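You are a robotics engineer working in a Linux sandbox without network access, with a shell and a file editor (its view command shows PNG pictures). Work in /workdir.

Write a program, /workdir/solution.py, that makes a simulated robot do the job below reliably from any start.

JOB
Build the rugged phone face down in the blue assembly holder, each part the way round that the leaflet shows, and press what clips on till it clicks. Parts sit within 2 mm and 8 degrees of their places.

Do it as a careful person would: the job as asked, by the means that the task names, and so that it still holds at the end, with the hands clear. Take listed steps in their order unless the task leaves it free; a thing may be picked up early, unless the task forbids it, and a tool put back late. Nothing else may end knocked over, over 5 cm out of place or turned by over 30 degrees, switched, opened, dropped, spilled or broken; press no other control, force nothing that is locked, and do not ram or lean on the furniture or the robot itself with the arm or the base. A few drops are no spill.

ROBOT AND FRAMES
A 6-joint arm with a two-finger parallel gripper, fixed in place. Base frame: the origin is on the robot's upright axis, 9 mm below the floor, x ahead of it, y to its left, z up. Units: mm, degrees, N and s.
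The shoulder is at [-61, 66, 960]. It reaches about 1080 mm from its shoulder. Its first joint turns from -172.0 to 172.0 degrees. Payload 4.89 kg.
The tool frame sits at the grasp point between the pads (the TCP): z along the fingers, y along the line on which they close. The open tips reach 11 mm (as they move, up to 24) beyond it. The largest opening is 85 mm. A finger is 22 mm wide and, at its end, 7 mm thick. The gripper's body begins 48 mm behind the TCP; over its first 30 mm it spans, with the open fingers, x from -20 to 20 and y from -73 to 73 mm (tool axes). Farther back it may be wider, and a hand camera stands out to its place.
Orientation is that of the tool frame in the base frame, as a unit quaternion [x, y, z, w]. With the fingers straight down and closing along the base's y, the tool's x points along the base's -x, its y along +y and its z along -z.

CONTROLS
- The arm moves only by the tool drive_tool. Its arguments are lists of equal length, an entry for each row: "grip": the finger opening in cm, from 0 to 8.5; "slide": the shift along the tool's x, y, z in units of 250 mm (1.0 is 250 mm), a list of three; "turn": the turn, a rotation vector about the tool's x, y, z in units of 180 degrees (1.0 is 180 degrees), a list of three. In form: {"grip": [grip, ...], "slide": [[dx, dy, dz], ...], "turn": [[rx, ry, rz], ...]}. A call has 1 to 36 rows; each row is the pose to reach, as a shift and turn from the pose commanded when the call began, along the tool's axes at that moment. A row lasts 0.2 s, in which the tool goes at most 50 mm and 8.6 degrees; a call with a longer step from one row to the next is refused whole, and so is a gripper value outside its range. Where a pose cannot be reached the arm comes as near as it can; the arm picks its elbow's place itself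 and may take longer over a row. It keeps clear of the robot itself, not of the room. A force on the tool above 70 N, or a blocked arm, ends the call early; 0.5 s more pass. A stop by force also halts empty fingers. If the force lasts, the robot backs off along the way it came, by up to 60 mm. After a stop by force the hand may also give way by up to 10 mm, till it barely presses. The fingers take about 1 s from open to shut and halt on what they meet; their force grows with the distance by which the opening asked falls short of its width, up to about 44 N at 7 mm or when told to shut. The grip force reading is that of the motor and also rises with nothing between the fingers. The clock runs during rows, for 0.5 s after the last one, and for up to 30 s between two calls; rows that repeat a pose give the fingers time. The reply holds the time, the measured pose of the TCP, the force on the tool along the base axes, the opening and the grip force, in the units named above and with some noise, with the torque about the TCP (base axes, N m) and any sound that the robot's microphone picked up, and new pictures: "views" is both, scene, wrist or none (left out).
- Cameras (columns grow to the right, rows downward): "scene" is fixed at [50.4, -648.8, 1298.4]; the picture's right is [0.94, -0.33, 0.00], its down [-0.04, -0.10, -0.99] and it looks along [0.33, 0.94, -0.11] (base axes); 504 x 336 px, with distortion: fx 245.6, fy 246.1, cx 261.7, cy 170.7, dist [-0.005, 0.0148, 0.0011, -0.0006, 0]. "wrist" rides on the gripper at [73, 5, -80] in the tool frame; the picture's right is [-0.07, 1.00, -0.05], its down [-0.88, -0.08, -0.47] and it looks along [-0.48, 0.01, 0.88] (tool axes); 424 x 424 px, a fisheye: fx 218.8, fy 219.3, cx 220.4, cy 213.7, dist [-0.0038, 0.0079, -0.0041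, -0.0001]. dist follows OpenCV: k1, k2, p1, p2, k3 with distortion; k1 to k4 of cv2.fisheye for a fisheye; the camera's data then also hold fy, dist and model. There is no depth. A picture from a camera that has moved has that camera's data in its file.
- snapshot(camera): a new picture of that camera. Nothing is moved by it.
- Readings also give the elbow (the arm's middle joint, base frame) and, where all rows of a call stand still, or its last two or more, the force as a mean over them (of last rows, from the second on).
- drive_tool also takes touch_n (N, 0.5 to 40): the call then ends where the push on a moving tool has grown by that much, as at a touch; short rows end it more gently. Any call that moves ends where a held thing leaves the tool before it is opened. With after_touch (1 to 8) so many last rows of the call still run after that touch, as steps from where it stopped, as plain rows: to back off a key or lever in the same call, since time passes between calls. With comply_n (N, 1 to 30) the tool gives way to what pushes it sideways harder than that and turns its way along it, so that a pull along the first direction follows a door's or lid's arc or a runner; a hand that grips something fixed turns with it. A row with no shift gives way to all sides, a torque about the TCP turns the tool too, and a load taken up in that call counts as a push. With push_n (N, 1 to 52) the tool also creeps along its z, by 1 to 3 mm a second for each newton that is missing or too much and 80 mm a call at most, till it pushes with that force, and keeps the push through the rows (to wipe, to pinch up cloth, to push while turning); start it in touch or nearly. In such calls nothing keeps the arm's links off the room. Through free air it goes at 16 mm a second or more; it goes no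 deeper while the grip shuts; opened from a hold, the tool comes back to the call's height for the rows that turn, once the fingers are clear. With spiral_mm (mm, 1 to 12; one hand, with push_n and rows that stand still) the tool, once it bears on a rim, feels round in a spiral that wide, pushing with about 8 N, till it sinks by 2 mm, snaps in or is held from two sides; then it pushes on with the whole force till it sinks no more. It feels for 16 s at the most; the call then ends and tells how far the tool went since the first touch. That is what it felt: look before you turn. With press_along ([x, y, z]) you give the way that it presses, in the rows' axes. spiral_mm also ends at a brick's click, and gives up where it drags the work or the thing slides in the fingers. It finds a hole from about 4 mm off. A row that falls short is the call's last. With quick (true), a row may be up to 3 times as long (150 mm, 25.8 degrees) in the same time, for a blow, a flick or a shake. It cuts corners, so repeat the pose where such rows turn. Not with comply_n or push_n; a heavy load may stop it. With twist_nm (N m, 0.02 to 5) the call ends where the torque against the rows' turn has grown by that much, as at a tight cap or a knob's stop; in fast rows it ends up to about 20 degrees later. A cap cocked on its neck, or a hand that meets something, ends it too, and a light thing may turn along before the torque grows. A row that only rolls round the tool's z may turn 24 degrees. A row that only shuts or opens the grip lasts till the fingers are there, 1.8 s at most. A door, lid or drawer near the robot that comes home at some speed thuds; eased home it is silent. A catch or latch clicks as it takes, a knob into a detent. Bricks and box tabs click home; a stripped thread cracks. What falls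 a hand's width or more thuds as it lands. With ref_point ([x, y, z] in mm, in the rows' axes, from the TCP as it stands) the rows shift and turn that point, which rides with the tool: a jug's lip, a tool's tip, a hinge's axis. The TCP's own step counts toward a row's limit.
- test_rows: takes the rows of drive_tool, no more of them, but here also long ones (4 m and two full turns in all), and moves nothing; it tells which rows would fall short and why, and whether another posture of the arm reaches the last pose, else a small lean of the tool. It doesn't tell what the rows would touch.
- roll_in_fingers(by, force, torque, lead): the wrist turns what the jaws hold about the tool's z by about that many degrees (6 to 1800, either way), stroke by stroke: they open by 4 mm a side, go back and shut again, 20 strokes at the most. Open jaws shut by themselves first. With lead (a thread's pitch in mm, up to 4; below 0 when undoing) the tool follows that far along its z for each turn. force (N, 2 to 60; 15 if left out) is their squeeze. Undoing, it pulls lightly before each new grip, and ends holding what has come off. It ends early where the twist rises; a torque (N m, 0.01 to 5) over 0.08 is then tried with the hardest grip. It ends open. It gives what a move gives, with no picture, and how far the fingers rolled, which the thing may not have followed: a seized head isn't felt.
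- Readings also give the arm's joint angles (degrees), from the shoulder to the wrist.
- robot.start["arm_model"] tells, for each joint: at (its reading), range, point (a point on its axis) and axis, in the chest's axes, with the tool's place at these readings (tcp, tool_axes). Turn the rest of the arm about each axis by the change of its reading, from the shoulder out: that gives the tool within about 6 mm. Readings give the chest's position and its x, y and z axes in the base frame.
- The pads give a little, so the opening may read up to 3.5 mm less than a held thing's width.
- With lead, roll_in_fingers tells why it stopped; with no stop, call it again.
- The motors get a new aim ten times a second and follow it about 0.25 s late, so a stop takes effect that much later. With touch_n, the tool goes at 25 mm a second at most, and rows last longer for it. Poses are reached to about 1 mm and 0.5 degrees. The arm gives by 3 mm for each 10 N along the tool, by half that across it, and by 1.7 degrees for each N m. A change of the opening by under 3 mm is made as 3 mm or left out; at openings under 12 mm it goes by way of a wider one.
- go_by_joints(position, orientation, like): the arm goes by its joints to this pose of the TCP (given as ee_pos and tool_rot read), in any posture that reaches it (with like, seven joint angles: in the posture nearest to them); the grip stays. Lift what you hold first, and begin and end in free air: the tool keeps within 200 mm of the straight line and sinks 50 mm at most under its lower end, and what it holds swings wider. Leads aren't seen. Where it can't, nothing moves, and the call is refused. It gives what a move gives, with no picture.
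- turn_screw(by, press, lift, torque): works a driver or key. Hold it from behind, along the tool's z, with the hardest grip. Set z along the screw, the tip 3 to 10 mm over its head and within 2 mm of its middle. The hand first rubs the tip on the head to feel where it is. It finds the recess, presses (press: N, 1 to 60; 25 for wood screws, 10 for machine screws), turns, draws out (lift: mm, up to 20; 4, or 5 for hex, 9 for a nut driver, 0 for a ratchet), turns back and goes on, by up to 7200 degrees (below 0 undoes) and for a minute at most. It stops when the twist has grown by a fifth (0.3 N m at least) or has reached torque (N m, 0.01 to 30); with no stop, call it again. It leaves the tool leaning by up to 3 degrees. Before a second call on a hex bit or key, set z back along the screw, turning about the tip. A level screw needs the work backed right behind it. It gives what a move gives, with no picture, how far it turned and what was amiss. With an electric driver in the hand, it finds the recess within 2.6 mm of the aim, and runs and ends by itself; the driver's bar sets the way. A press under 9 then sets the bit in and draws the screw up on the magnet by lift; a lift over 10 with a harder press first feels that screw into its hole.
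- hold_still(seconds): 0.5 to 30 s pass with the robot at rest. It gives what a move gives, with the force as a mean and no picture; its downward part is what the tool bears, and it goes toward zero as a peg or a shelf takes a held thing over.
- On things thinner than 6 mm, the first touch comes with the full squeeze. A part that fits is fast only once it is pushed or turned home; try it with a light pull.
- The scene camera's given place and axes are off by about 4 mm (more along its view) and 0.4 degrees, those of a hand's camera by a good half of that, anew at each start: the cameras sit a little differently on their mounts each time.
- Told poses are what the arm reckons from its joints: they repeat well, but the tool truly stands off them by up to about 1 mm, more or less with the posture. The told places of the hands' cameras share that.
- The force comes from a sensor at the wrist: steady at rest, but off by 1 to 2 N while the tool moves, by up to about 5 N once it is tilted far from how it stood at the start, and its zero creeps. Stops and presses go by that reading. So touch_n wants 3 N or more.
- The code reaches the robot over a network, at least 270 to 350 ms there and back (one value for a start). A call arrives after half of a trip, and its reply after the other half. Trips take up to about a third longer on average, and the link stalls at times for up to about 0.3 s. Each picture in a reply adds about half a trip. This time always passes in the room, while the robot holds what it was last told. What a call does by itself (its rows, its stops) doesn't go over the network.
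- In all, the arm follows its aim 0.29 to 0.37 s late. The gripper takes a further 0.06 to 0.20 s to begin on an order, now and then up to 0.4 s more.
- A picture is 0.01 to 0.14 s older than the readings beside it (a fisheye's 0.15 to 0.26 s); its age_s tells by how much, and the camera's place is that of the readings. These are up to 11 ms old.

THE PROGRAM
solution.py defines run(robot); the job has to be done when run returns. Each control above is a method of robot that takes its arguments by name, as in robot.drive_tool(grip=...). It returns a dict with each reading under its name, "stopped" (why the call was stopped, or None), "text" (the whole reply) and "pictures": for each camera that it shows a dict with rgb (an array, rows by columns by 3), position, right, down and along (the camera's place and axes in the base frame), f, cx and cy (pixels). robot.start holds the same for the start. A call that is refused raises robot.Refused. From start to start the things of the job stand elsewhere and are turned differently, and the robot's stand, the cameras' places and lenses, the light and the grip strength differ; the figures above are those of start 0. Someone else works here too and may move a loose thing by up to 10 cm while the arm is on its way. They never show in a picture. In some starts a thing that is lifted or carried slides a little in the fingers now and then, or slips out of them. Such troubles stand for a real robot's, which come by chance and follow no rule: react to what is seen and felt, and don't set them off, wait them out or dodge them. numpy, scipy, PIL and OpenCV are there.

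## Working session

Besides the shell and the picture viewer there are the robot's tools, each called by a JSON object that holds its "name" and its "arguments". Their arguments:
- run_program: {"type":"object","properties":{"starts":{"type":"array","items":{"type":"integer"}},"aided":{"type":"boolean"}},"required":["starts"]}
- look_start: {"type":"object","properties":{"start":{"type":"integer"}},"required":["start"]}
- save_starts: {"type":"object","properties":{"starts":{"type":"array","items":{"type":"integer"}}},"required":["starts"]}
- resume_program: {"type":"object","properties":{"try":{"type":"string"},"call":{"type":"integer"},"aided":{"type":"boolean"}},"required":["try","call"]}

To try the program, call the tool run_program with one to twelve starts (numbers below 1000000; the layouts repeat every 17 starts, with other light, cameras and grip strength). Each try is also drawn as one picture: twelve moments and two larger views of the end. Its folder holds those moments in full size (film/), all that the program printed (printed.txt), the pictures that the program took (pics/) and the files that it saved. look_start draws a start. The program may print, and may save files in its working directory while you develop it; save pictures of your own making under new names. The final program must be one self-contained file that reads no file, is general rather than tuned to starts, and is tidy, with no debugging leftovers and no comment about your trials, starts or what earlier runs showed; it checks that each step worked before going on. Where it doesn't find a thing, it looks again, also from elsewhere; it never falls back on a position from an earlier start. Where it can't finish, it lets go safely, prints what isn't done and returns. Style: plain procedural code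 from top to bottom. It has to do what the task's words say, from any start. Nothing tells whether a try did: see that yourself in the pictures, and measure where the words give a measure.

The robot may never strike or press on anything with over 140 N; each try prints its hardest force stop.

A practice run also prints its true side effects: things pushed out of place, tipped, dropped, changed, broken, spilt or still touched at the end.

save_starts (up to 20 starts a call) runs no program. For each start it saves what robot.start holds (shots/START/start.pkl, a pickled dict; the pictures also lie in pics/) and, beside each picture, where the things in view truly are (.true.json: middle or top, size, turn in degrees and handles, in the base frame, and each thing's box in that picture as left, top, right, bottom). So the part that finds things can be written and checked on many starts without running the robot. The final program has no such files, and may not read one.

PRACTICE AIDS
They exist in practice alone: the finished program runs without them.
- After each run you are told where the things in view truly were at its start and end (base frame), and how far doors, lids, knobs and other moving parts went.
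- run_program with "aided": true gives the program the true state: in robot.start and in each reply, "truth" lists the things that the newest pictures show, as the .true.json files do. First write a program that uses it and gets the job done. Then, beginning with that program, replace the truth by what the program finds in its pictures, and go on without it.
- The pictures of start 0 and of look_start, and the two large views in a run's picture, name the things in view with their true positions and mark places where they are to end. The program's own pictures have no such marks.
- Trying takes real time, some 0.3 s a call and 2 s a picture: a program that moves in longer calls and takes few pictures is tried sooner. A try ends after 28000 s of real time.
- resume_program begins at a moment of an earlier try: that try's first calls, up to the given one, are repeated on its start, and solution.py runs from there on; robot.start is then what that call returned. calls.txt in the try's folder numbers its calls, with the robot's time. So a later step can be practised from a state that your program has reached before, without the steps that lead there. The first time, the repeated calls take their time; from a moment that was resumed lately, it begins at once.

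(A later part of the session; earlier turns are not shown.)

```bash
cd /workdir/src; cat a_head.py b_vision.py
```

```text
"""Builds the rugged phone face down in the blue assembly holder.

Things are found by drawing their shapes into the wrist camera's pictures and moving the
drawing until it matches. Lengths are in mm, angles in degrees, poses are 4 x 4 matrices.
A thing's own axes are those it has in the holder: the holder's label at -x, the phone's
top at +y, z up from its underside.
"""
from collections import namedtuple
from functools import lru_cache

import cv2
import numpy as np
from scipy.linalg import block_diag
from scipy.spatial.transform import Rotation as Rot

# ---------------------------------------------------------------- what the things look like

COLOURS = dict(back=(112, 113, 116), black=(38, 38, 38), dark=(56, 56, 57), grey=(90, 90, 90),
               steel=(150, 150, 150), white=(200, 198, 195), amber=(160, 103, 38), orange=(165, 72, 42),
               gold=(175, 140, 78), teal=(45, 70, 72), green=(58, 92, 62), yellow=(190, 155, 42),
               copper=(150, 87, 48), red=(150, 65, 62), blue=(48, 73, 130), beige=(150, 140, 117),
               plate=(35, 75, 135), label=(130, 150, 180))
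SHADES = dict(top=1.0, side=0.8, end=0.8, pocket=1.2)
BOTH = (-1, 1)
BAYS = ((-16, 56, 9.7, 9.7, .3), (0, 56, 15.7, 8.7, .3), (16, 56, 10.7, 10.7, 9), (0, 31.5, 50.7, 34.8, .3),
        (0, -14, 46.7, 52.9, .3), (-11.5, -51, 24.7, 16.8, .3), (13.5, -51, 20.7, 16.8, .3))
SOCKETS = ((-16, 8, 13.5, 13.5), (0, 8, 10.5, 10.5), (16, 3, 14.5, 22.5), (-15.5, -9, 14.4, 11.5), (0, -12, 12.4, 6.4))

# A shape is a stack of rounded blocks: colour, x, y, width, length, corner radius, from z, to z and,
# if it runs askew, its slant. A block that ends below its start is a pocket.
SHAPES = dict(
    holder=[('plate', 0, 0, 107.4, 170.9, 6.4, -10, 0)]
    + [(c, 45.1 * i, 77.2 * j, d, d, 9, 0, 0) for c, d in (('steel', 7.2), ('grey', 3.1)) for i in BOTH for j in BOTH]
    + [('white', 33.4 * i, 42 * j, 7.6, 15.6, 1, 0, 6.3) for i in BOTH for j in BOTH]
    + [('white', 0, 70.3 * j, 23.7, 7.6, 1, 0, 6.3) for j in BOTH] + [('label', -46.1, 0, 5.4, 41, 0, 0, 0)],
    screen=[('black', 0, 0, 57.8, 132, 7.3, 0, 4), ('steel', 0, 0, 51.1, 120.1, 3, 4, 4),
            ('amber', 0, -21, 11.6, 45.4, 1.5, 4, 4), ('amber', 0, -44, 33.6, 21.5, 1.5, 4, 4),
            ('dark', 0, -46, 15.7, 5.6, 0, 4, 4)],
    frame=[('steel', 0, 0, 57.8, 132, 7.3, 0, 5)] + [('dark', *bay, 5, 3.2) for bay in BAYS],
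    shell=[('orange', 0, 0, 57.8, 132, 7.3, 0, 9.8)]
    + [('black', 20 * i, 56 * j, 9.75, 9.75, 9, 9.8, 7.6) for i in BOTH for j in BOTH]
    + [('black', -7, 39.5, 36.7, 19.75, 2.8, 9.8, 7.6), ('grey', -16, 39.5, 10.5, 10.5, 9, 7.5, 7.5),
       ('grey', 0, 39.5, 7.9, 7.9, 9, 7.5, 7.5)]
    + [('dark', 0, 14.1 - 7.03 * i, 39.9, 2.4, 9, 9.8, 9.8) for i in range(9)],
    logic=[('teal', 0, 0, 50, 34, 1, 0, 1.8)] + [('gold', x, y, w + 1.8, h + 1.8, .5, 1.8, 3) for x, y, w, h in SOCKETS]
    + [('dark', *socket, .2, 3, 1.6) for socket in SOCKETS],
    battery=[('black', 0, 0, 45.8, 51.9, 1, 0, 6), ('yellow', 0, 21.5, 44.7, 7.9, .3, 6, 6),
             ('grey', 0, 10.3, 26.8, 4.3, 0, 6, 6)],
    link=[('black', 1.55, 33.1, 11.8, 5.5, .3, 0, 5.2), ('white', -2.8, -33.7, 8.7, 4.5, .3, 2, 5.2),
          ('amber', -.55, -25.3, 8.1, 12.2, 0, 4.4, 5.2, .35), ('amber', 1.55, 5.9, 8.1, 50.3, 0, 4.4, 5.2)],
    ringer=[('black', 0, 0, 19.9, 15.9, 1.5, 0, 6.2), ('steel', 0, 0, 17, 13, 1, 6.2, 6.2)]
    + [('dark', 2.2 * i, 0, 1, 10.4, .4, 6.2, 6.2) for i in range(-3, 4)],
    port=[('green', 0, 0, 24, 16, 1, 0, 3), ('gold', 7, 4, 9.1, 5.2, .3, 3, 3.8), ('white', -3, -4.4, 7.9, 6.5, .5, 3, 5.8)],
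    shield=[('copper', 0, 0, 13.9, 21.9, .6, 0, 5.2)]
    + [('dark', 3.5 * i, 7 * j, 1.2, 1.2, 9, 5.2, 5.2) for i in BOTH for j in BOTH],
    guard=[('dark', 0, 0, 35.9, 18.9, 2.9, 0, 4.3)]
    + [(c, 8 * i, 0, d, d, 9, z, 5.2) for c, d, z in (('white', 12.9, 4.3), ('black', 10.1, 5.2)) for i in BOTH],
    ear=[('black', 0, 0, 14.9, 7.9, 1.4, 0, 5.4), ('gold', 0, 0, 12.2, 5.4, 1.6, 5.4, 5.4)],
    selfie=[('red', 0, 0, 9, 9, 1, 0, 5), ('white', 0, 0, 8.2, 8.2, 9, 5, 6.2), ('dark', 0, 0, 5.8, 5.8, 9, 6.2, 6.2),
            ('white', 0, 0, 1.8, 1.8, 9, 6.2, 6.2)],
    wide=[('blue', 0, 0, 10, 10, 1, 0, 5), ('steel', 0, 0, 9.1, 9.1, 9, 5, 6.3), ('black', 0, 0, 6.6, 6.6, 9, 6.3, 6.3),
          ('white', 0, 0, 1.8, 1.8, 9, 6.3, 6.3)],
    large=[('beige', 0, 0, 13, 13, 1, 0, 5), ('white', 0, 0, 11.8, 11.8, 9, 5, 6.3), ('black', 0, 0, 8.9, 8.9, 9, 6.3, 6.3)],
    reader=[('white', 0, 0, 13.8, 10.8, .5, 0, 5.2)]
    + [('gold', 3.4 * i, 2.1 * j, 2.4, 3.2, .2, 5.2, 5.2) for i in (-1, 0, 1) for j in BOTH],
    bumper=[('black', 0, 0, 9, 9, 9, 0, 5.6)],
    motor=[('steel', 0, 0, 9.9, 9.9, 9, 0, 5.4), ('yellow', 0, 0, 6.6, 6.6, 9, 5.4, 5.4)])

# In how many turns a part looks and fits the same.
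ROUND = 72
SYMMETRY = dict(ear=2, ringer=2, reader=2, shield=2, guard=2, selfie=4, wide=4, large=4, motor=ROUND, bumper=ROUND)

# ---------------------------------------------------------------- the leaflet's steps

# on, at: what the part goes on, and where.      side: where the camera stands out, as a turn from the part's x.
# hold: where the fingers' middle goes, so that they clear the part's neighbours.
# width, edge, depth: the part between the fingers, the height of its edge, and how far the tips go below that.
# clips: whether it is pressed till it clicks.   feel: where it is pressed or felt, if not where it is held.
Step = namedtuple('Step', 'name on at side hold width edge depth clips feel', defaults=[()])
STEPS = [Step('screen', 'holder', (0, 0, 0), -90, (0, 0), 58, 4, 3.9, False),
         Step('frame', 'holder', (0, 0, 4), -90, (0, 0), 58, 5.2, 4.6, True, [(0, 6, 5)]),
         Step('ear', 'frame', (0, 56, 3.2), 0, (-3, 0), 8, 5.4, 3.6, False),
         Step('selfie', 'frame', (-16, 56, 3.2), 0, (-5.5, 0), 9, 5.6, 3.8, False),
         Step('motor', 'frame', (16, 56, 3.2), 180, (5.5, 0), 10, 5.4, 3.8, False),
         Step('port', 'frame', (-11.5, -51, 3.2), 0, (0, 0), 16, 3, 3.2, False, [(-3, -3, 5.8), (14, 5, 3.7)]),
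         Step('ringer', 'frame', (13.5, -51, 3.2), 180, (1.5, 0), 16, 6.2, 4, False),
         Step('logic', 'frame', (0, 31.5, 3.2), -90, (0, 0), 50, 1.8, 3.3, False, [(-14, -9, 3), (14, 7, 3)]),
         Step('large', 'logic', (-16, 8, 1.6), -90, (0, -4), 13, 5.6, 3.8, True),
         Step('wide', 'logic', (0, 8, 1.6), 180, (5, 0), 10, 5.6, 3.8, True),
         Step('reader', 'logic', (-15.5, -9, 1.6), -90, (0, -5), 14, 5.2, 3.5, True),
         Step('shield', 'logic', (16, 3, 1.6), -90, (0, -12), 14, 5.2, 3.5, True, [(0, 0, 5.2)]),
         Step('battery', 'frame', (0, -14, 3.2), -90, (0, 0), 46, 6, 3.8, False, [(-12, -17, 6), (12, 17, 6)]),
         Step('link', 'logic', (-1.55, -45.1, 1.6), -90, (1.55, 31), 12, 5.2, 3.6, True, [(1.55, 28, 5.2), (-2.8, -38, 5.2)]),
         Step('shell', 'frame', (0, 0, 5.2), -90, (0, 0), 58, 9.8, 6.5, True),
         Step('guard', 'shell', (-7, 39.5, 7.6), 0, (0, 0), 19, 5.2, 3.8, True)]
STEPS += [Step('bumper', 'shell', (20 * i, 56 * j, 7.6), -90, (0, 3 + 3 * j), 9, 5.6, 3.9, True) for j in BOTH for i in BOTH]
DROPS = dict(wide=2.5)  # let go so far above the seat, as the fingers would brush its neighbours lower down

# ---------------------------------------------------------------- state

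CAMERA = dict(fix=np.eye(4), mounts=[])  # the wrist camera's told place on the hand, and its correction
ARM = {}                                 # the robot, its last readings and the pose last commanded
KIT = dict(scale=1.0)                    # the kit's size against SHAPES, and all that is known of its parts

# ---------------------------------------------------------------- geometry


def pose(p=(0, 0, 0), yaw=0.0, R=None):
    T = np.eye(4)
    T[:3, 3] = p
    T[:3, :3] = Rot.from_euler('z', yaw, degrees=True).as_matrix() if R is None else R
    return T


def twist(d):
    return pose(d[:3], R=Rot.from_rotvec(d[3:6]).as_matrix())


def inv(T):
    return np.linalg.inv(T)


def apply(T, points):
    return np.asarray(points, float) @ T[:3, :3].T + T[:3, 3]


def shifted(T, d):
    return pose(d) @ T


def raised(T, h):
    return shifted(T, (0, 0, h))


def at_height(T, z):
    return raised(T, z - T[2, 3])


def yaw_of(T):
    return np.degrees(np.arctan2(T[1, 0] - T[0, 1], T[0, 0] + T[1, 1]))


def apart(A, B):
    return np.linalg.norm((A - B)[:2, 3])


def sized(*lengths):
    return KIT['scale'] * np.array(lengths, float).squeeze()


def height(name):
    return sized(max(block[7] for block in SHAPES[name]))


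def tip_reach(gap):
    """How far the fingertips reach beyond the TCP at this opening."""
    return np.interp(gap, (0, 10, 20, 30, 40, 50, 60, 70, 78, 85),
                     (24.1, 24.4, 24.35, 23.8, 22.8, 21.2, 19.1, 16.4, 13.7, 11.0))

# ---------------------------------------------------------------- the wrist camera


def make_view(picture, gap):
    axes = np.stack([picture['right'], picture['down'], picture['along']], 1)
    return dict(told=pose(picture['position'], R=Rot.from_matrix(axes).as_matrix()), gap=gap,
                rgb=picture['rgb'].astype(np.float32) / np.float32(CAMERA.get('cast', 1)), k=picture['dist'],
                f=np.array([picture['f'], picture['fy']]), c=np.array([picture['cx'], picture['cy']]))


def eye(view):
    return view['told'] @ CAMERA['fix']


def hand(view):
    return view['told'] @ inv(CAMERA['mount'])


def bend(view, angle):
    return np.polyval([*view['k'][::-1], 1], angle * angle)


def pixels(view, points):
    """Where points given in the camera's axes lie in the picture."""
    r = np.hypot(points[..., 0], points[..., 1]) + 1e-9
    angle = np.arctan2(r, points[..., 2])
    return view['c'] + view['f'] * points[..., :2] * (angle * bend(view, angle) / r)[..., None]


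def rays(view, uv):
    q = (uv - view['c']) / view['f']
    angle = r = np.linalg.norm(q, axis=-1) + 1e-9
    for _ in range(4):
        angle = r / bend(view, angle)
    return np.concatenate([q * (np.sin(angle) / r)[..., None], np.cos(angle)[..., None]], -1)


def clear_pixels(view):
    """The pixels that show neither the gripper nor the lens's rim."""
    if 'clear' not in view:
        n = len(view['rgb'])
        view['clear'] = cv2.circle(np.zeros((n, n), np.uint8), (n // 2, n // 2), int(0.51 * n), 1, -1)
        to_eye = inv(CAMERA['mount'] @ CAMERA['fix'])
        g, tip = view['gap'] / 2, tip_reach(view['gap'])
        links = ((12, [(g - 0.4, tip + 0.8), (g + 9, tip + 0.8), (g + 9, tip - 38), (g - 0.4, tip - 38)]),
                 (15, [(g + 1, tip - 33), (g + 26, tip - 33), (g + 26, tip - 60), (g + 1, tip - 60)]),
                 (20, [(g - 1, tip - 45), (g + 34, tip - 45), (g + 56, -70), (g / 3, -70)]),
                 (22, [(0, -54), (80, -54), (80, -85), (0, -85)]))
        for side in BOTH:
            for x, profile in links:
                corners = [(a, side * y, z) for a in (-x, x) for p, q in zip(profile, profile[1:] + profile[:1])
                           for y, z in np.linspace(p, q, 4)]
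                uv = np.round(16 * pixels(view, apply(to_eye, corners))).astype(np.int32)
                cv2.fillConvexPoly(view['clear'], cv2.convexHull(uv), 0, shift=4)
    return view['clear']

# ---------------------------------------------------------------- drawing shapes


def blur(image, sigma):
    return cv2.GaussianBlur(image, (0, 0), sigma).reshape(image.shape)


@lru_cache(maxsize=None)
def outline(x, y, w, h, r, slant=0.0):
    r = max(0.01, min(r, w / 2, h / 2))
    corners = []
    for k, (sx, sy) in enumerate(((1, 1), (-1, 1), (-1, -1), (1, -1))):
        a = (k + np.linspace(0, 1, 7 if r > 1.2 else 3)) * np.pi / 2
        corners += list(np.stack([sx * (w / 2 - r) + r * np.cos(a), sy * (h / 2 - r) + r * np.sin(a)], 1))
    xy = np.concatenate([np.linspace(a, b, int(np.ceil(np.linalg.norm(b - a) / 6 - 1e-6)), endpoint=False)
                         for a, b in zip(corners, corners[1:] + corners[:1])])
    xy[:, 0] += slant * xy[:, 1]
    return xy + (x, y)


def lifted(xy, z):
    return np.column_stack([xy, np.full(len(xy), z)])


def edge_points(shape):
    return KIT['scale'] * np.concatenate([lifted(outline(*b[1:6], *b[8:]), z) for b in shape for z in b[6:8]])


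def paint(canvas, project, shape, camera, faces, owner):
    """Fills each face of the shape with its number in faces, as seen from the point camera."""
    def corners(xy, z):
        return np.round(16 * np.clip(project(KIT['scale'] * lifted(xy, z)), -2e4, 2e4)).astype(np.int32)

    def fill(polygons, colour, face):
        if len(polygons):
            cv2.fillPoly(canvas, polygons, faces.setdefault((owner, colour, face), len(faces)), shift=4)

    camera = np.divide(camera, KIT['scale'])
    for colour, x, y, w, h, r, z0, z1, *slant in shape:
        xy = outline(x, y, w, h, r, *slant)
        if z1 < z0:
            r = min(r, w / 2, h / 2)
            floor = xy + (camera[:2] - xy) * (z0 - z1) / (camera[2] - z1) - (x, y)
            core = np.clip(floor, (r - w / 2, r - h / 2), (w / 2 - r, h / 2 - r))
            floor = core + (floor - core) * np.minimum(1, r / (np.linalg.norm(floor - core, axis=1)[:, None] + 1e-9))
            fill([corners(xy, z0)], colour, 'pocket')
            fill([corners(floor + (x, y), z0)], colour, 'top')
            continue
        top = corners(xy, z1)
        if z1 > z0:
            foot, edge = corners(xy, z0), np.roll(xy, -1, 0) - xy
            facing = edge[:, 1] * (camera[0] - xy[:, 0]) > edge[:, 0] * (camera[1] - xy[:, 1])
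            crosswise = abs(edge[:, 0]) > abs(edge[:, 1])
            walls = np.stack([top, np.roll(top, -1, 0), np.roll(foot, -1, 0), foot], 1)
            fill(walls[facing & crosswise], colour, 'end')
            fill(walls[facing & ~crosswise], colour, 'side')
        fill([top], colour, 'top')


def draw(things, size, softness):
    """The share of each pixel that each face covers, the faces, and their usual colours."""
    w, h = size
    fine = 8 if w * h < 9000 else 4
    canvas = np.zeros((h * fine, w * fine), np.uint8)
    faces = {(None, 'back', 'top'): 0}
    for owner, (shape, project, camera) in enumerate(things):
        paint(canvas, lambda points: (project(points) + 0.5) * fine - 0.5, shape, camera, faces, owner)
    cell = (np.arange(h * fine) // fine * w)[:, None] + np.arange(w * fine) // fine
    shares = np.bincount((cell * len(faces) + canvas).ravel(), minlength=w * h * len(faces)) / fine ** 2
    usual = np.float32([np.multiply(COLOURS[colour], SHADES[face]) for _, colour, face in faces])
    return blur(np.float32(shares).reshape(h, w, -1), softness), list(faces), usual

# ---------------------------------------------------------------- finding a shape in a picture

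HUES = np.float32([[0.58, 0.71, 0.41], [0.58, -0.71, 0.41], [0.58, 0, -0.82]])  # to brightness, redness, yellowness
GRAIN = np.float32([40, 5, 5])  # the variance in each of these that means nothing
UNSEEN = -1.0
SMALL = 16  # how far a small part reaches from its middle, at most


def plan_view(view, around, n, cell, softness):
    """The level of the pose around as a map of n cells each way: its colours, what is in sight, and its points."""
    x, y = np.meshgrid(*[np.arange(-n, n + 1) * cell] * 2)
    points = np.dstack([x, y, 0 * x]) + around[:3, 3]
    uv = np.float32(pixels(view, apply(inv(eye(view)), points)))
    seen = np.float32(cv2.remap(clear_pixels(view), uv, None, cv2.INTER_NEAREST))
    return cv2.remap(blur(view['rgb'], softness), uv, None, cv2.INTER_LINEAR) * seen[..., None], seen, points


def spot_holder(view, around):
    """The pose of a blue rectangle of about the holder's size at the level of the pose around, or None."""
    image, _, points = plan_view(view, around, 150, 2, 1)
    for blueness in (1.6, 1.3, 2.0):
        blue = np.uint8(image[..., 2] > blueness * image[..., 0] + 5)
        for patch in cv2.findContours(blue, cv2.RETR_EXTERNAL, cv2.CHAIN_APPROX_NONE)[0]:
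            (u, v), (w, h), angle = cv2.minAreaRect(patch)
            share = 2 * np.sort((w, h)) / SHAPES['holder'][0][3:5]
            if 0.7 < share.min() and share.max() < 1.3 and cv2.contourArea(patch) > 0.7 * w * h:
                return pose(points[0, 0] + (2 * u, 2 * v, 0), angle + 90 * (w > h))
    return None


@lru_cache(maxsize=None)
def extent(name):
    return max(np.linalg.norm(outline(*b[1:6]), axis=1).max() for b in SHAPES[name])


def edge_directions(image):
    """The direction of the edge at each pixel, as a vector at twice its angle; sharp edges all count alike."""
    slope = cv2.Sobel(image, -1, 1, 0, scale=1 / 8) + 1j * cv2.Sobel(image, -1, 0, 1, scale=1 / 8)
    field = (slope * slope).sum(-1)
    field /= abs(field) + 2 * GRAIN[0]
    return np.dstack([field.real, field.imag])


def likeness(image, edges, seen, name, yaw, cell, softness):
    """How well the part, seen from above, would explain the map at each place (1 at best).

    Small parts are judged by brightness and hue; large ones, which mirror the lamps, by edges and hue.
    """
    half, turn = int(extent(name) / cell) + 6, pose(yaw=yaw)
    things = [(SHAPES[name], lambda p: apply(turn, p)[:, :2] / cell + half, (0, 0, 1e5))]
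    shares, _, usual = draw(things, (2 * half + 1,) * 2, softness)
    region = cv2.dilate(np.float32(shares.max(-1) < 0.8), cv2.getStructuringElement(cv2.MORPH_ELLIPSE, (9, 9)))
    area, norm = region.sum(), np.linalg.norm(shares[..., 0] * region)
    back, front = shares[..., 0] * region / norm, shares[..., 1:] @ usual[1:] @ HUES * region[..., None]

    def total(a, kernel):
        return cv2.filter2D(a, -1, kernel, borderType=cv2.BORDER_CONSTANT)

    def unexplained(channels):
        """The share of the pattern that is left with the best background and the best strength of the part."""
        match, weight, misfit, spread, least = 0, 1, 0, 0, 0.6
        for c in channels:
            shown, shared = image[..., c], (front[..., c] * back).sum()
            power, ground = total(shown * shown, region) + area * GRAIN[c], total(shown, back)
            match += total(shown, front[..., c] - back * shared)
            weight += ((front[..., c] - back * shared) ** 2).sum()
            misfit += power - ground ** 2
            spread += power - total(shown, region) ** 2 / area
            if c == 0:
                least *= np.maximum(1, (ground - shared) / norm / (COLOURS['back'] @ HUES)[0])
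        gain = np.clip(match / weight, least, 1.8)
        return (misfit - gain * (2 * match - gain * weight)) / spread

    if extent(name) < SMALL:
        left, needed = unexplained([0]) * unexplained([1, 2]), 0.98
    else:
        drawn = edge_directions(shares @ usual)
        match = sum(total(edges[..., c], drawn[..., c]) for c in (0, 1))
        strength = np.sqrt((total((edges * edges).sum(-1), region) + 0.02 * area) * (drawn * drawn).sum())
        left, needed = (1 - match / strength) * np.maximum(0.9, unexplained([1, 2])), 0.75
    return np.where(total(seen, region) > needed * area, np.maximum(1 - left, -0.9), UNSEEN)


def spot(view, name, places, radius, count=1):
    """For each place, the likeliest poses of the part lying level within the radius, as (likeness, pose)."""
    grain = (eye(view)[2, 3] - places[0][2, 3]) / view['f'][0]
    cell, top, symmetry = max(grain, min(2.5, extent(name) / 20)), height(name), SYMMETRY.get(name, 1)
    yaws = np.linspace(0, 360 / symmetry, int(np.ceil(2.6 * extent(name) / cell / symmetry)), endpoint=False)
    rim = int(extent(name) / cell) + 6
    maps = [plan_view(view, raised(P, top), int(radius / cell) + rim, cell, 0.8 * cell / grain) for P in places]
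    image, seen, _ = map(np.concatenate, zip(*maps))
    edges = edge_directions(image) * cv2.erode(seen, np.ones((3, 3)))[..., None]
    image, softness = image @ HUES, np.hypot(0.8, 0.7 * grain / cell)
    scores = np.array([likeness(image, edges, seen, name, yaw, cell, softness) for yaw in yaws])
    found = []
    for (_, _, points), score in zip(maps, np.split(scores, len(maps), 1)):
        score, points = score[:, rim:-rim, rim:-rim], points[rim:-rim, rim:-rim] - (0, 0, top)
        best = score.max(0)
        peaks = np.argwhere(best == cv2.dilate(best, np.ones((rim, rim))))
        peaks = peaks[np.argsort(-best[tuple(peaks.T)])[:count]]
        found += [(best[i, j], pose(points[i, j], yaws[score[:, i, j].argmax()])) for i, j in peaks]
    return found

# ---------------------------------------------------------------- fitting a shape to pictures

SLIDE, SINK, TURN, SCALE, MOUNT = (0, 1), (2,), (5,), (6,), (7, 8, 9, 10, 11, 12)


def window(view, shape, T):
    """The corner of a box round the thing in the picture, and which of the box's pixels count."""
    uv = pixels(view, apply(inv(eye(view)) @ T, edge_points(shape)))
    low, high = np.clip([np.floor(uv.min(0)) - 7, np.ceil(uv.max(0)) + 8], 0, len(view['rgb'])).astype(int)
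    if (high - low).min() < 8:
        return low, np.zeros((1, 1))
    mask = np.zeros((high - low)[::-1], np.uint8)
    cv2.fillConvexPoly(mask, cv2.convexHull(np.round(uv - low).astype(np.int32)), 1)
    mask = cv2.dilate(mask, cv2.getStructuringElement(cv2.MORPH_ELLIPSE, (9, 9)))
    return low, np.float32(mask * clear_pixels(view)[low[1]:high[1], low[0]:high[0]])


def detail(image, mask):
    """The edges within the mask, without the slow changes that light and shadow bring."""
    m = mask[..., None]
    return (blur(image * m, 0.6) / (blur(m, 0.6) + 1e-6) - blur(image * m, 3.0) / (blur(m, 3.0) + 1e-6))[mask > 0]


def tint(shares, usual, image, mask):
    """Colours the drawn faces like the image: gives the colours and each pixel's contrast, misfit and weight."""
    on = mask > 0
    drawn, shown = detail(shares, mask), detail(image, mask)
    usual = usual * image[on].mean(0) / (shares[on] @ usual).mean(0)
    weight, contrast = np.ones((2, len(shown), 1), np.float32)
    sums = np.zeros(mask.shape + (2,), np.float32)
    for _ in range(3):
        A = drawn * contrast
        colours = usual + np.linalg.solve((A * weight).T @ A + 0.05 * np.eye(len(usual)), (A * weight).T @ (shown - A @ usual))
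        model = drawn @ colours
        sums[on] = np.stack([(model * shown).sum(1), (model * model).sum(1)], 1)
        local = blur(sums, 7)[on] + 0.15 * sums[on][:, 1].mean() + 1e-6
        contrast = np.clip(local[:, :1] / local[:, 1:], 0.4, 1.8)
        misfit = shown - contrast * model
        error = (misfit * misfit).sum(1, keepdims=True)
        noise = 6 * np.median(error) + 0.15 * (shown * shown).sum(1).mean() + 1e-6
        weight = 1 / (1 + error / noise)
    return np.float32(colours), contrast, misfit, weight / noise, 1 - error.sum() / ((shown * shown).sum() + 1e-6)


def compare(view, things, which, softness):
    """Normal equations for one thing's shift, turn and scale and the camera's shift and turn; and the fit's quality."""
    shape, T = things[which]
    low, mask = window(view, shape, T)
    if mask.sum() < 40:
        return np.zeros((13, 13)), np.zeros(13), 0.0
    (h, w), on, to_eye = mask.shape, mask > 0, inv(eye(view))
    image = (blur(view['rgb'], softness) if softness else view['rgb'])[low[1]:low[1] + h, low[0]:low[0] + w]
    shares, faces, usual = draw([(s, lambda p, C=to_eye @ U: pixels(view, apply(C, p)) - low, inv(to_eye @ U)[:3, 3])
                                 for s, U in things], (w, h), np.hypot(softness, 0.7))
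    colours, contrast, misfit, weight, quality = tint(shares, usual, image, mask)
    own = shares[on] @ np.float32([owner == which for owner, _, _ in faces]) > 0.01
    to_thing = inv(to_eye @ T)
    sight = rays(view, np.stack(np.meshgrid(np.arange(w), np.arange(h)), -1) + low)
    drop = sized(max(block[7] for block in shape)) - 1 - to_thing[2, 3]
    points = sight * np.clip(drop / np.minimum(sight @ to_thing[2, :3], -1e-3), 20, 900)[..., None]
    uv = pixels(view, points)
    flow = np.stack([(pixels(view, points + 0.01 * e) - uv) / 0.01 for e in np.eye(3)], -1)
    down, right = np.gradient(shares @ colours, axis=(0, 1))
    change = -(right[..., None] * flow[..., None, 0, :] + down[..., None] * flow[..., None, 1, :])
    change = detail(np.float32(change).reshape(h, w, 9), mask).reshape(-1, 3, 3) * contrast[..., None]
    P = points[on][:, None]
    Q, moved = apply(to_thing, P), change @ to_thing[:3, :3].T
    J = np.concatenate([moved, np.cross(Q, moved), (moved * Q).sum(-1, keepdims=True), -change, -np.cross(P, change)], -1)
    weighted = (J * (weight * own[:, None])[..., None]).reshape(-1, 13).T
    return weighted @ J.reshape(-1, 13), weighted @ misfit.ravel(), quality


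def fit(views, shape, T, free, under=(), over=(), softnesses=(1.5, 0)):
    """Moves the shape, between the things under and over it, until it matches the views."""
    free = list(free)
    for softness in softnesses:
        for _ in range(12):
            things = [*under, (shape, T), *over]
            H, g, quality = map(sum, zip(*[compare(view, things, len(under), softness) for view in views]))
            step = np.zeros(13)
            step[free] = np.linalg.solve(H[np.ix_(free, free)] + 1e-3 * np.eye(len(free)), g[free])
            size = abs(step * (1, 1, 1, 20, 20, 20, 50, 1, 1, 1, 100, 100, 100)).max()
            step /= max(1, size / 5)
            T = T @ twist(step[:6])
            KIT['scale'] *= 1 + step[6]
            CAMERA['fix'] = CAMERA['fix'] @ twist(step[7:])
            if size < 0.02 + 0.04 * softness:
                break
    return T, quality / len(views)
```

```bash
cd /workdir/src; cat c_arm.py z_hook.py; cat ../dev/x1.py
```

```text
# ---------------------------------------------------------------- the arm

DOWN = pose(R=np.diag([1.0, -1.0, -1.0]))


def note(reply):
    ARM['at'] = pose(reply['ee_pos'], R=Rot.from_quat(reply['tool_rot']).as_matrix())
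    ARM['gap'] = reply['finger_gap']
    ARM['clicked'] = ARM.get('clicked') or any(sound in str(reply.get('heard')) for sound in ('snap', 'click'))
    return reply


def begin(robot):
    note(robot.start)
    ARM.update(robot=robot, aim=ARM['at'], grip=min(85.0, ARM['gap']), chest=np.array(robot.start['chest position']))


def posture(T):
    """How far the arm stretches for this pose of the tool, and the angle of its last joint."""
    wrist = T[:3, 3] - 242 * T[:3, 2] - ARM['chest'] - (60, 0, 0)
    swing = np.arctan2(wrist[1], wrist[0]) - np.arcsin(min(1, 134 / np.hypot(*wrist[:2])))
    across = np.array([-np.sin(swing), np.cos(swing), 0])
    link = np.cross(T[:3, 2], across)
    link /= np.linalg.norm(link)
    return np.linalg.norm(wrist - 134 * across - 100 * link), np.degrees(np.arctan2(T[:3, 1] @ link, T[:3, 1] @ across))


def reachable(*poses):
    return all(stretch < 806 and abs(roll) < 171 for stretch, roll in map(posture, poses))


def within_reach(T):
    while posture(T)[0] > 800:
        T = shifted(T, -0.01 * T[:3, 3] * (1, 1, 0))
    return T


def fingers_at(point, side, gap, lean=0):
    """The tool's pose with the fingers' lowest edge at the point; a lean above 0 lifts the camera."""
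    a = np.radians(lean)
    tips = pose((-11 * np.clip(lean / 25, -1, 1), 0, tip_reach(gap)))
    return pose(point, side) @ pose((0, 0, (11 - abs(tips[0, 3])) * abs(np.sin(a)))) @ DOWN @ twist([0, 0, 0, 0, a, 0]) @ inv(tips)


def line(A, B, stride):
    """Rows from A to B, turning the way that keeps the last joint within its range."""
    turn = Rot.from_matrix(A[:3, :3].T @ B[:3, :3])
    roll = 2 * np.arctan2(*turn.as_quat()[2:])
    lean = (turn * Rot.from_rotvec([0, 0, -roll])).as_rotvec()
    roll += 2 * np.pi * np.round((np.radians(posture(B)[1] - posture(A)[1]) - roll) / (2 * np.pi))
    way = (B - A)[:3, 3]
    n = int(np.ceil(max(np.linalg.norm(way) / stride, np.degrees(np.hypot(roll, np.linalg.norm(lean))) / 8.2, 0.5)))
    return [pose(A[:3, 3] + f * way, R=A[:3, :3] @ (Rot.from_rotvec(f * lean) * Rot.from_rotvec([0, 0, f * roll])).as_matrix())
            for f in np.arange(1, n + 1) / n]


def drive(rows, **options):
    """Runs the rows and keeps track of the commanded pose. Tells whether they ran to their end."""
    for k in range(0, len(rows), 36):
        A, B = ARM['aim'], rows[k:k + 36][-1]
        steps = [inv(A) @ T for T in rows[k:k + 36]]
        reply = note(ARM['robot'].drive_tool(
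            grip=[ARM['grip'] / 10] * len(steps), slide=[(D[:3, 3] / 250).tolist() for D in steps],
            turn=[(Rot.from_matrix(D[:3, :3]).as_rotvec() / np.pi).tolist() for D in steps], **options))
        off, askew = (ARM['at'] - B)[:3, 3], Rot.from_matrix(ARM['at'][:3, :3] @ B[:3, :3].T).as_rotvec()
        if 'measured one' in reply['text']:
            ARM['aim'] = ARM['at']
        elif options:
            way = A[:3, 2] if 'push_n' in options else (B - A)[:3, 3]
            ARM['aim'] = shifted(B, way * (way @ off) / (way @ way + 1e-9))
        else:
            trust = 0.2 * (max(np.linalg.norm(D[:3, 3]) for D in steps) > 2.5)
            ARM['aim'] = pose(B[:3, 3] + off * np.where(abs(off) > 1, trust > 0, trust),
                              R=Rot.from_rotvec(askew * np.where(abs(askew) > 0.011, trust > 0, trust / 2)).as_matrix() @ B[:3, :3])
        if reply['stopped']:
            return False
    return True


def go(*poses, grip=None, stride=45, rest=0, **options):
    """Moves through the poses by at most stride mm a row, then stays for so many rows."""
    if grip is not None:
        ARM['grip'] = float(np.clip(grip, 0, 85))
    path = [ARM['aim'], *poses]
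    return drive([row for A, B in zip(path, poses) for row in line(A, B, stride)] + path[-1:] * rest, **options)


def travel(T, clearance=32, **options):
    """Goes to the pose with the fingertips at least so high over the holder's plate on the way."""
    z = KIT['holder'][2, 3] + tip_reach(0) + clearance
    over = [at_height(U, z) for U in (ARM['aim'], T) if U[2, 3] < z - 1]
    return go(*[U for U in over for _ in range(2)], T, **options)


def settle(T, tolerance):
    """The arm stops up to half a millimetre off, differently each time: comes in anew until it stands well."""
    for k in range(10):
        if (abs(T - ARM['at'])[:3, 3] <= np.multiply(tolerance, 1 + k / 8)).all():
            break
        swerve = 1.8 * (tolerance[0] < 0.5)
        if not go(shifted(T, (swerve * np.cos(2.4 * k), swerve * np.sin(2.4 * k), 4)), T, stride=3):
            break


def look():
    view = make_view(ARM['robot'].snapshot(camera='wrist')['pictures']['wrist'], ARM['gap'])
    if len(CAMERA['mounts']) < 12:
        CAMERA['mounts'].append(inv(ARM['at']) @ view['told'])
        mounts = np.array(CAMERA['mounts'])
        CAMERA['mount'] = pose(mounts[:, :3, 3].mean(0), R=Rot.from_matrix(mounts[:, :3, :3]).mean().as_matrix())
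    return view


def look_down(point):
    """A picture from a camera at the point, or as near to it as the arm reaches."""
    T = within_reach(pose(np.add(point, (0, -73, -80)), 90) @ DOWN)
    go(at_height(ARM['aim'], max(ARM['aim'][2, 3], T[2, 3] - 30)), T, grip=85, rest=1)
    return look()


def touch(T, above=4, below=6):
    """Lowers the shut fingers lightly onto what lies near the pose; gives how far above the pose they stop."""
    go(raised(T, above), stride=8)
    go(raised(T, -below), stride=1, touch_n=3)
    return (ARM['at'] - T)[2, 3]

# ==== DEV HOOK
import pickle as _pk, sys as _sys, time as _time, os as _os
cv2.setNumThreads(1)
np.set_printoptions(precision=2, suppress=True, linewidth=200)
DBG = dict(calls=0, log=open('log.txt', 'w'), t0=_time.time())
def log(*a): print('#', *a, file=DBG['log'], flush=True)
def _stack(k=2):
    fr = _sys._getframe(k); st = []
    while fr and fr.f_code.co_name not in ('run', 'build', 'install', '<module>'): st.append(fr.f_code.co_name); fr = fr.f_back
    return '/'.join([x for x in st[::-1] if x not in ('drive', 'go', 'look', '_w', '<listcomp>', 'find')])
class Spy:
    def __init__(s, r): s.r = r; s.start = r.start; s.Refused = r.Refused
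    def __getattr__(s, n):
        def f(**kw):
            r = getattr(s.r, n)(**kw); DBG['calls'] += 1; st = _stack()
            if r.get('heard'): DBG['f'] = kw.get('push_n', 0)
            if n == 'snapshot':
                DBG['truth'] = r.get('truth')
                _pk.dump(dict(r['pictures'][kw['camera']], truth=r.get('truth'), gap=ARM['gap'], at=ARM['at'], CAMERA=CAMERA, KIT=_kit(False), where=st), open('p%04d.pkl' % DBG['calls'], 'wb'))
                print(DBG['calls'], st, 'PIC', file=DBG['log'], flush=True)
            elif 'ee_pos' in r:
                extra = [l for l in r['text'].split('\n') if l.split(':')[0] not in ('time_s','ee_pos','tool_rot','wrist_force','mean force','moment','finger_gap','grasp_force','joint angles','elbow','chest position','chest axes','stops so far') and not l.startswith('joints allow')]
                extra = ' | '.join(extra).replace("the force on the tool changed by as much as was asked; the commanded pose now lies on the row's line, as far along as the tool got", 'TOUCH')
                print(DBG['calls'], st, r['time_s'], {k: v for k, v in kw.items() if k not in ('grip', 'slide', 'turn')} or '', r['ee_pos'], 'F', r.get('mean force') or r['wrist_force'], 'gap %.1f' % (10 * kw.get('grip', [0])[-1]), r['finger_gap'], r['grasp_force'], extra, file=DBG['log'], flush=True)
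            return r
        return f
def _kit(full): return dict(KIT, built=len(KIT.get('built', [])), surveys={k: v for k, v in KIT['surveys'].items() if k in BOARD_SIDES.values() and False} if full else {})
def _b(T): return '(%.1f %.1f %.1f y%.1f)' % (*T[:3, 3], yaw_of(T))
def _d(T): return '(%.2f %.2f %.2f y%.1f)' % (*T[:3, 3], yaw_of(T))
def _wrap(name, say):
    f = globals()[name]
    def _w(*a, **k):
        r = f(*a, **k); t = say(r, *a, **k)
        if t: log(t)
        return r
    globals()[name] = _w
_wrap('fit', lambda r, v, s, T, free, *a, **k: 'fit%d%s q%.2f' % (len(v), _d(inv(T) @ r[0]), r[1]))
NAMES = dict(screen='screen', frame='mid frame', ear='ear sp', selfie='selfie', motor='coin', port='port board', ringer='ringer', logic='logic', large='large cam', wide='wide cam', reader='reader', shield='shield', battery='phone battery', link='link', shell='back shell', guard='guard', bumper='bumper')
def _inhand(r, v, s, T, free, *a, **k):
    if _sys._getframe(2).f_code.co_name not in ('place', 'in_fingers'): return
    name = [n for n in SHAPES if SHAPES[n] is s][0]; d = inv(T) @ r[0]
    ts = [(apply(inv(T), t['centre']) - (0, 0, height(name) / 2), t) for t in DBG['truth'] or [] if NAMES[name] in t['name']]
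    off, t = min(ts, key=lambda e: np.linalg.norm(e[0])) if ts else (np.zeros(3), dict(tilt=0, yaw=yaw_of(T)))
    dy = (t['yaw'] - yaw_of(T) + 45) % 90 - 45 if SYMMETRY.get(name) != ROUND else 0
    if name == 'link': off += (0.8, 0, 3.3)
    if abs(off).max() > 1.7 or t['tilt'] > 2 or abs(dy) > 2 or np.hypot(*d[:2, 3]) > 1.2: return 'SLID true %s y%.0f tilt %s fit%s' % (np.round(off, 1), dy, t['tilt'], _d(d))
_wrap('fit', _inhand)
_wrap('spot', lambda r, v, n, p, radius, *a: radius == 12 and 'spot %.2f' % r[0][0])
_wrap('candidates', lambda r, n, v: '@%d cands %s' % (DBG['calls'], ' '.join(_b(c[0]) for c in r)))
_wrap('inspect', lambda r, *a: '@%d ' % DBG['calls'] + ('REJECT' if r is None else 'plan %s s%d l%d w%.1f %s' % (_b(r[0]), *r[1])))
_wrap('touch', lambda r, *a: 'touch %.2f' % r)
_wrap('rub', lambda r, x: 'RUB %.1f' % x)
_wrap('pick', lambda r, *a: 'PICKFAIL' if r is None else 'picked gap %.1f' % ARM['gap'])
_wrap('place', lambda r, *a: '@%d ' % DBG['calls'] + ('placed' if r else 'LOST'))
_wrap('put_aside', lambda r, *a: 'aside')
_wrap('lies_flat', lambda r, *a: not r and 'NOTFLAT')
_wrap('clicks_home', lambda r, *a: 'click%s' % DBG.get('f') if r else 'NOCLICK')
def _save(name):
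    _pk.dump((_kit(True), CAMERA, {k: ARM[k] for k in ('aim', 'grip', 'chest')}, DBG['calls']), open('state_%d.pk' % DBG['calls'], 'wb'))
    return 'STATE %s %d wall %.0f cpu %.0f' % (name, DBG['calls'], _time.time() - DBG['t0'], _time.process_time())
_wrap('record', lambda r, s: _save(s.name))
_wrap('find_holder', lambda r: 'holder %s s%.3f ' % (_b(KIT['holder']), KIT['scale']) + _save('holder') if r else 'NOHOLDER')
_run = run
def run(robot):
    if RESUME:
        K, C, A, DBG['calls'] = _pk.load(open(RESUME, 'rb')); KIT.update(K, built=STEPS[:K['built']]); CAMERA.update(C)
        begin(Spy(robot)); ARM.update(A)
        for step in STEPS[K['built']:][:COUNT]:
            if not install(step): return print('failed', step.name)
            record(step)
    else:
        _i = install; globals()['install'] = lambda s: len(KIT['built']) < COUNT and _i(s)
        _run(Spy(robot))
def run(robot):
    begin(Spy(robot)); find_holder()
    H = KIT['holder']
    for step, y in ((STEPS[7], -88), (STEPS[5], -88)):
        P, g = find(step, 0, None); held = pick(step, P, g)
        Q = pose(H[:3, 3] + (40 if step.name == 'port' else -50, y, -sized(10)), -90 - step.side - 90)
        carry(step, g, raised(Q @ inv(held), 8)); go(raised(Q @ inv(held), -2), stride=1, touch_n=3); log('ground', (ARM['at'] - Q @ inv(held))[2, 3]); let_go(g)
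        w, l = SHAPES[step.name][0][3:5]
        for side, lean, push in ((0, 0, 2), (0, 0, 15), (0, 0, 35), (90, 0, 2), (90, 0, 15), (90, 0, 35), (90, 25, 3), (90, 45, 3), (90, 45, 15), (0, -20, 3), (0, -20, 15)):
            side += step.side
            v = look_over(Q @ fingers_at((0, 0, 0), step.side, 20)); Q = spot(v, step.name, [Q], 15)[0][1]; Q, q = fit([v], SHAPES[step.name], Q, SLIDE + TURN)
            width = sized(w if side % 180 else l)
            T = Q @ fingers_at((0, 0, 0), side, width, lean)
            travel(raised(T, 6), grip=width + 5, rest=3)
            go(raised(T, -4), stride=1, touch_n=3); go(rest=8, push_n=push); z = (ARM['at'] - T)[2, 3]
            go(grip=width - 7, rest=6, push_n=push); g1 = ARM['gap']; z1 = (ARM['at'] - T)[2, 3]
            go(raised(T, 6), stride=2); g2 = ARM['gap']
            if g2 > width - 4: A = ARM['aim']; go(shifted(A, (20, 0, 0)), A, shifted(A, (20, 0, 0)), A, stride=20, rest=15)
            log('EXP', step.name, side, lean, push, 'q%.2f w%.1f z%.1f %.1f gaps' % (q, width, z, z1), g1, g2, ARM['gap'])
            go(raised(T, 1), stride=2); let_go(Grasp(0, 0, width, 0))
```

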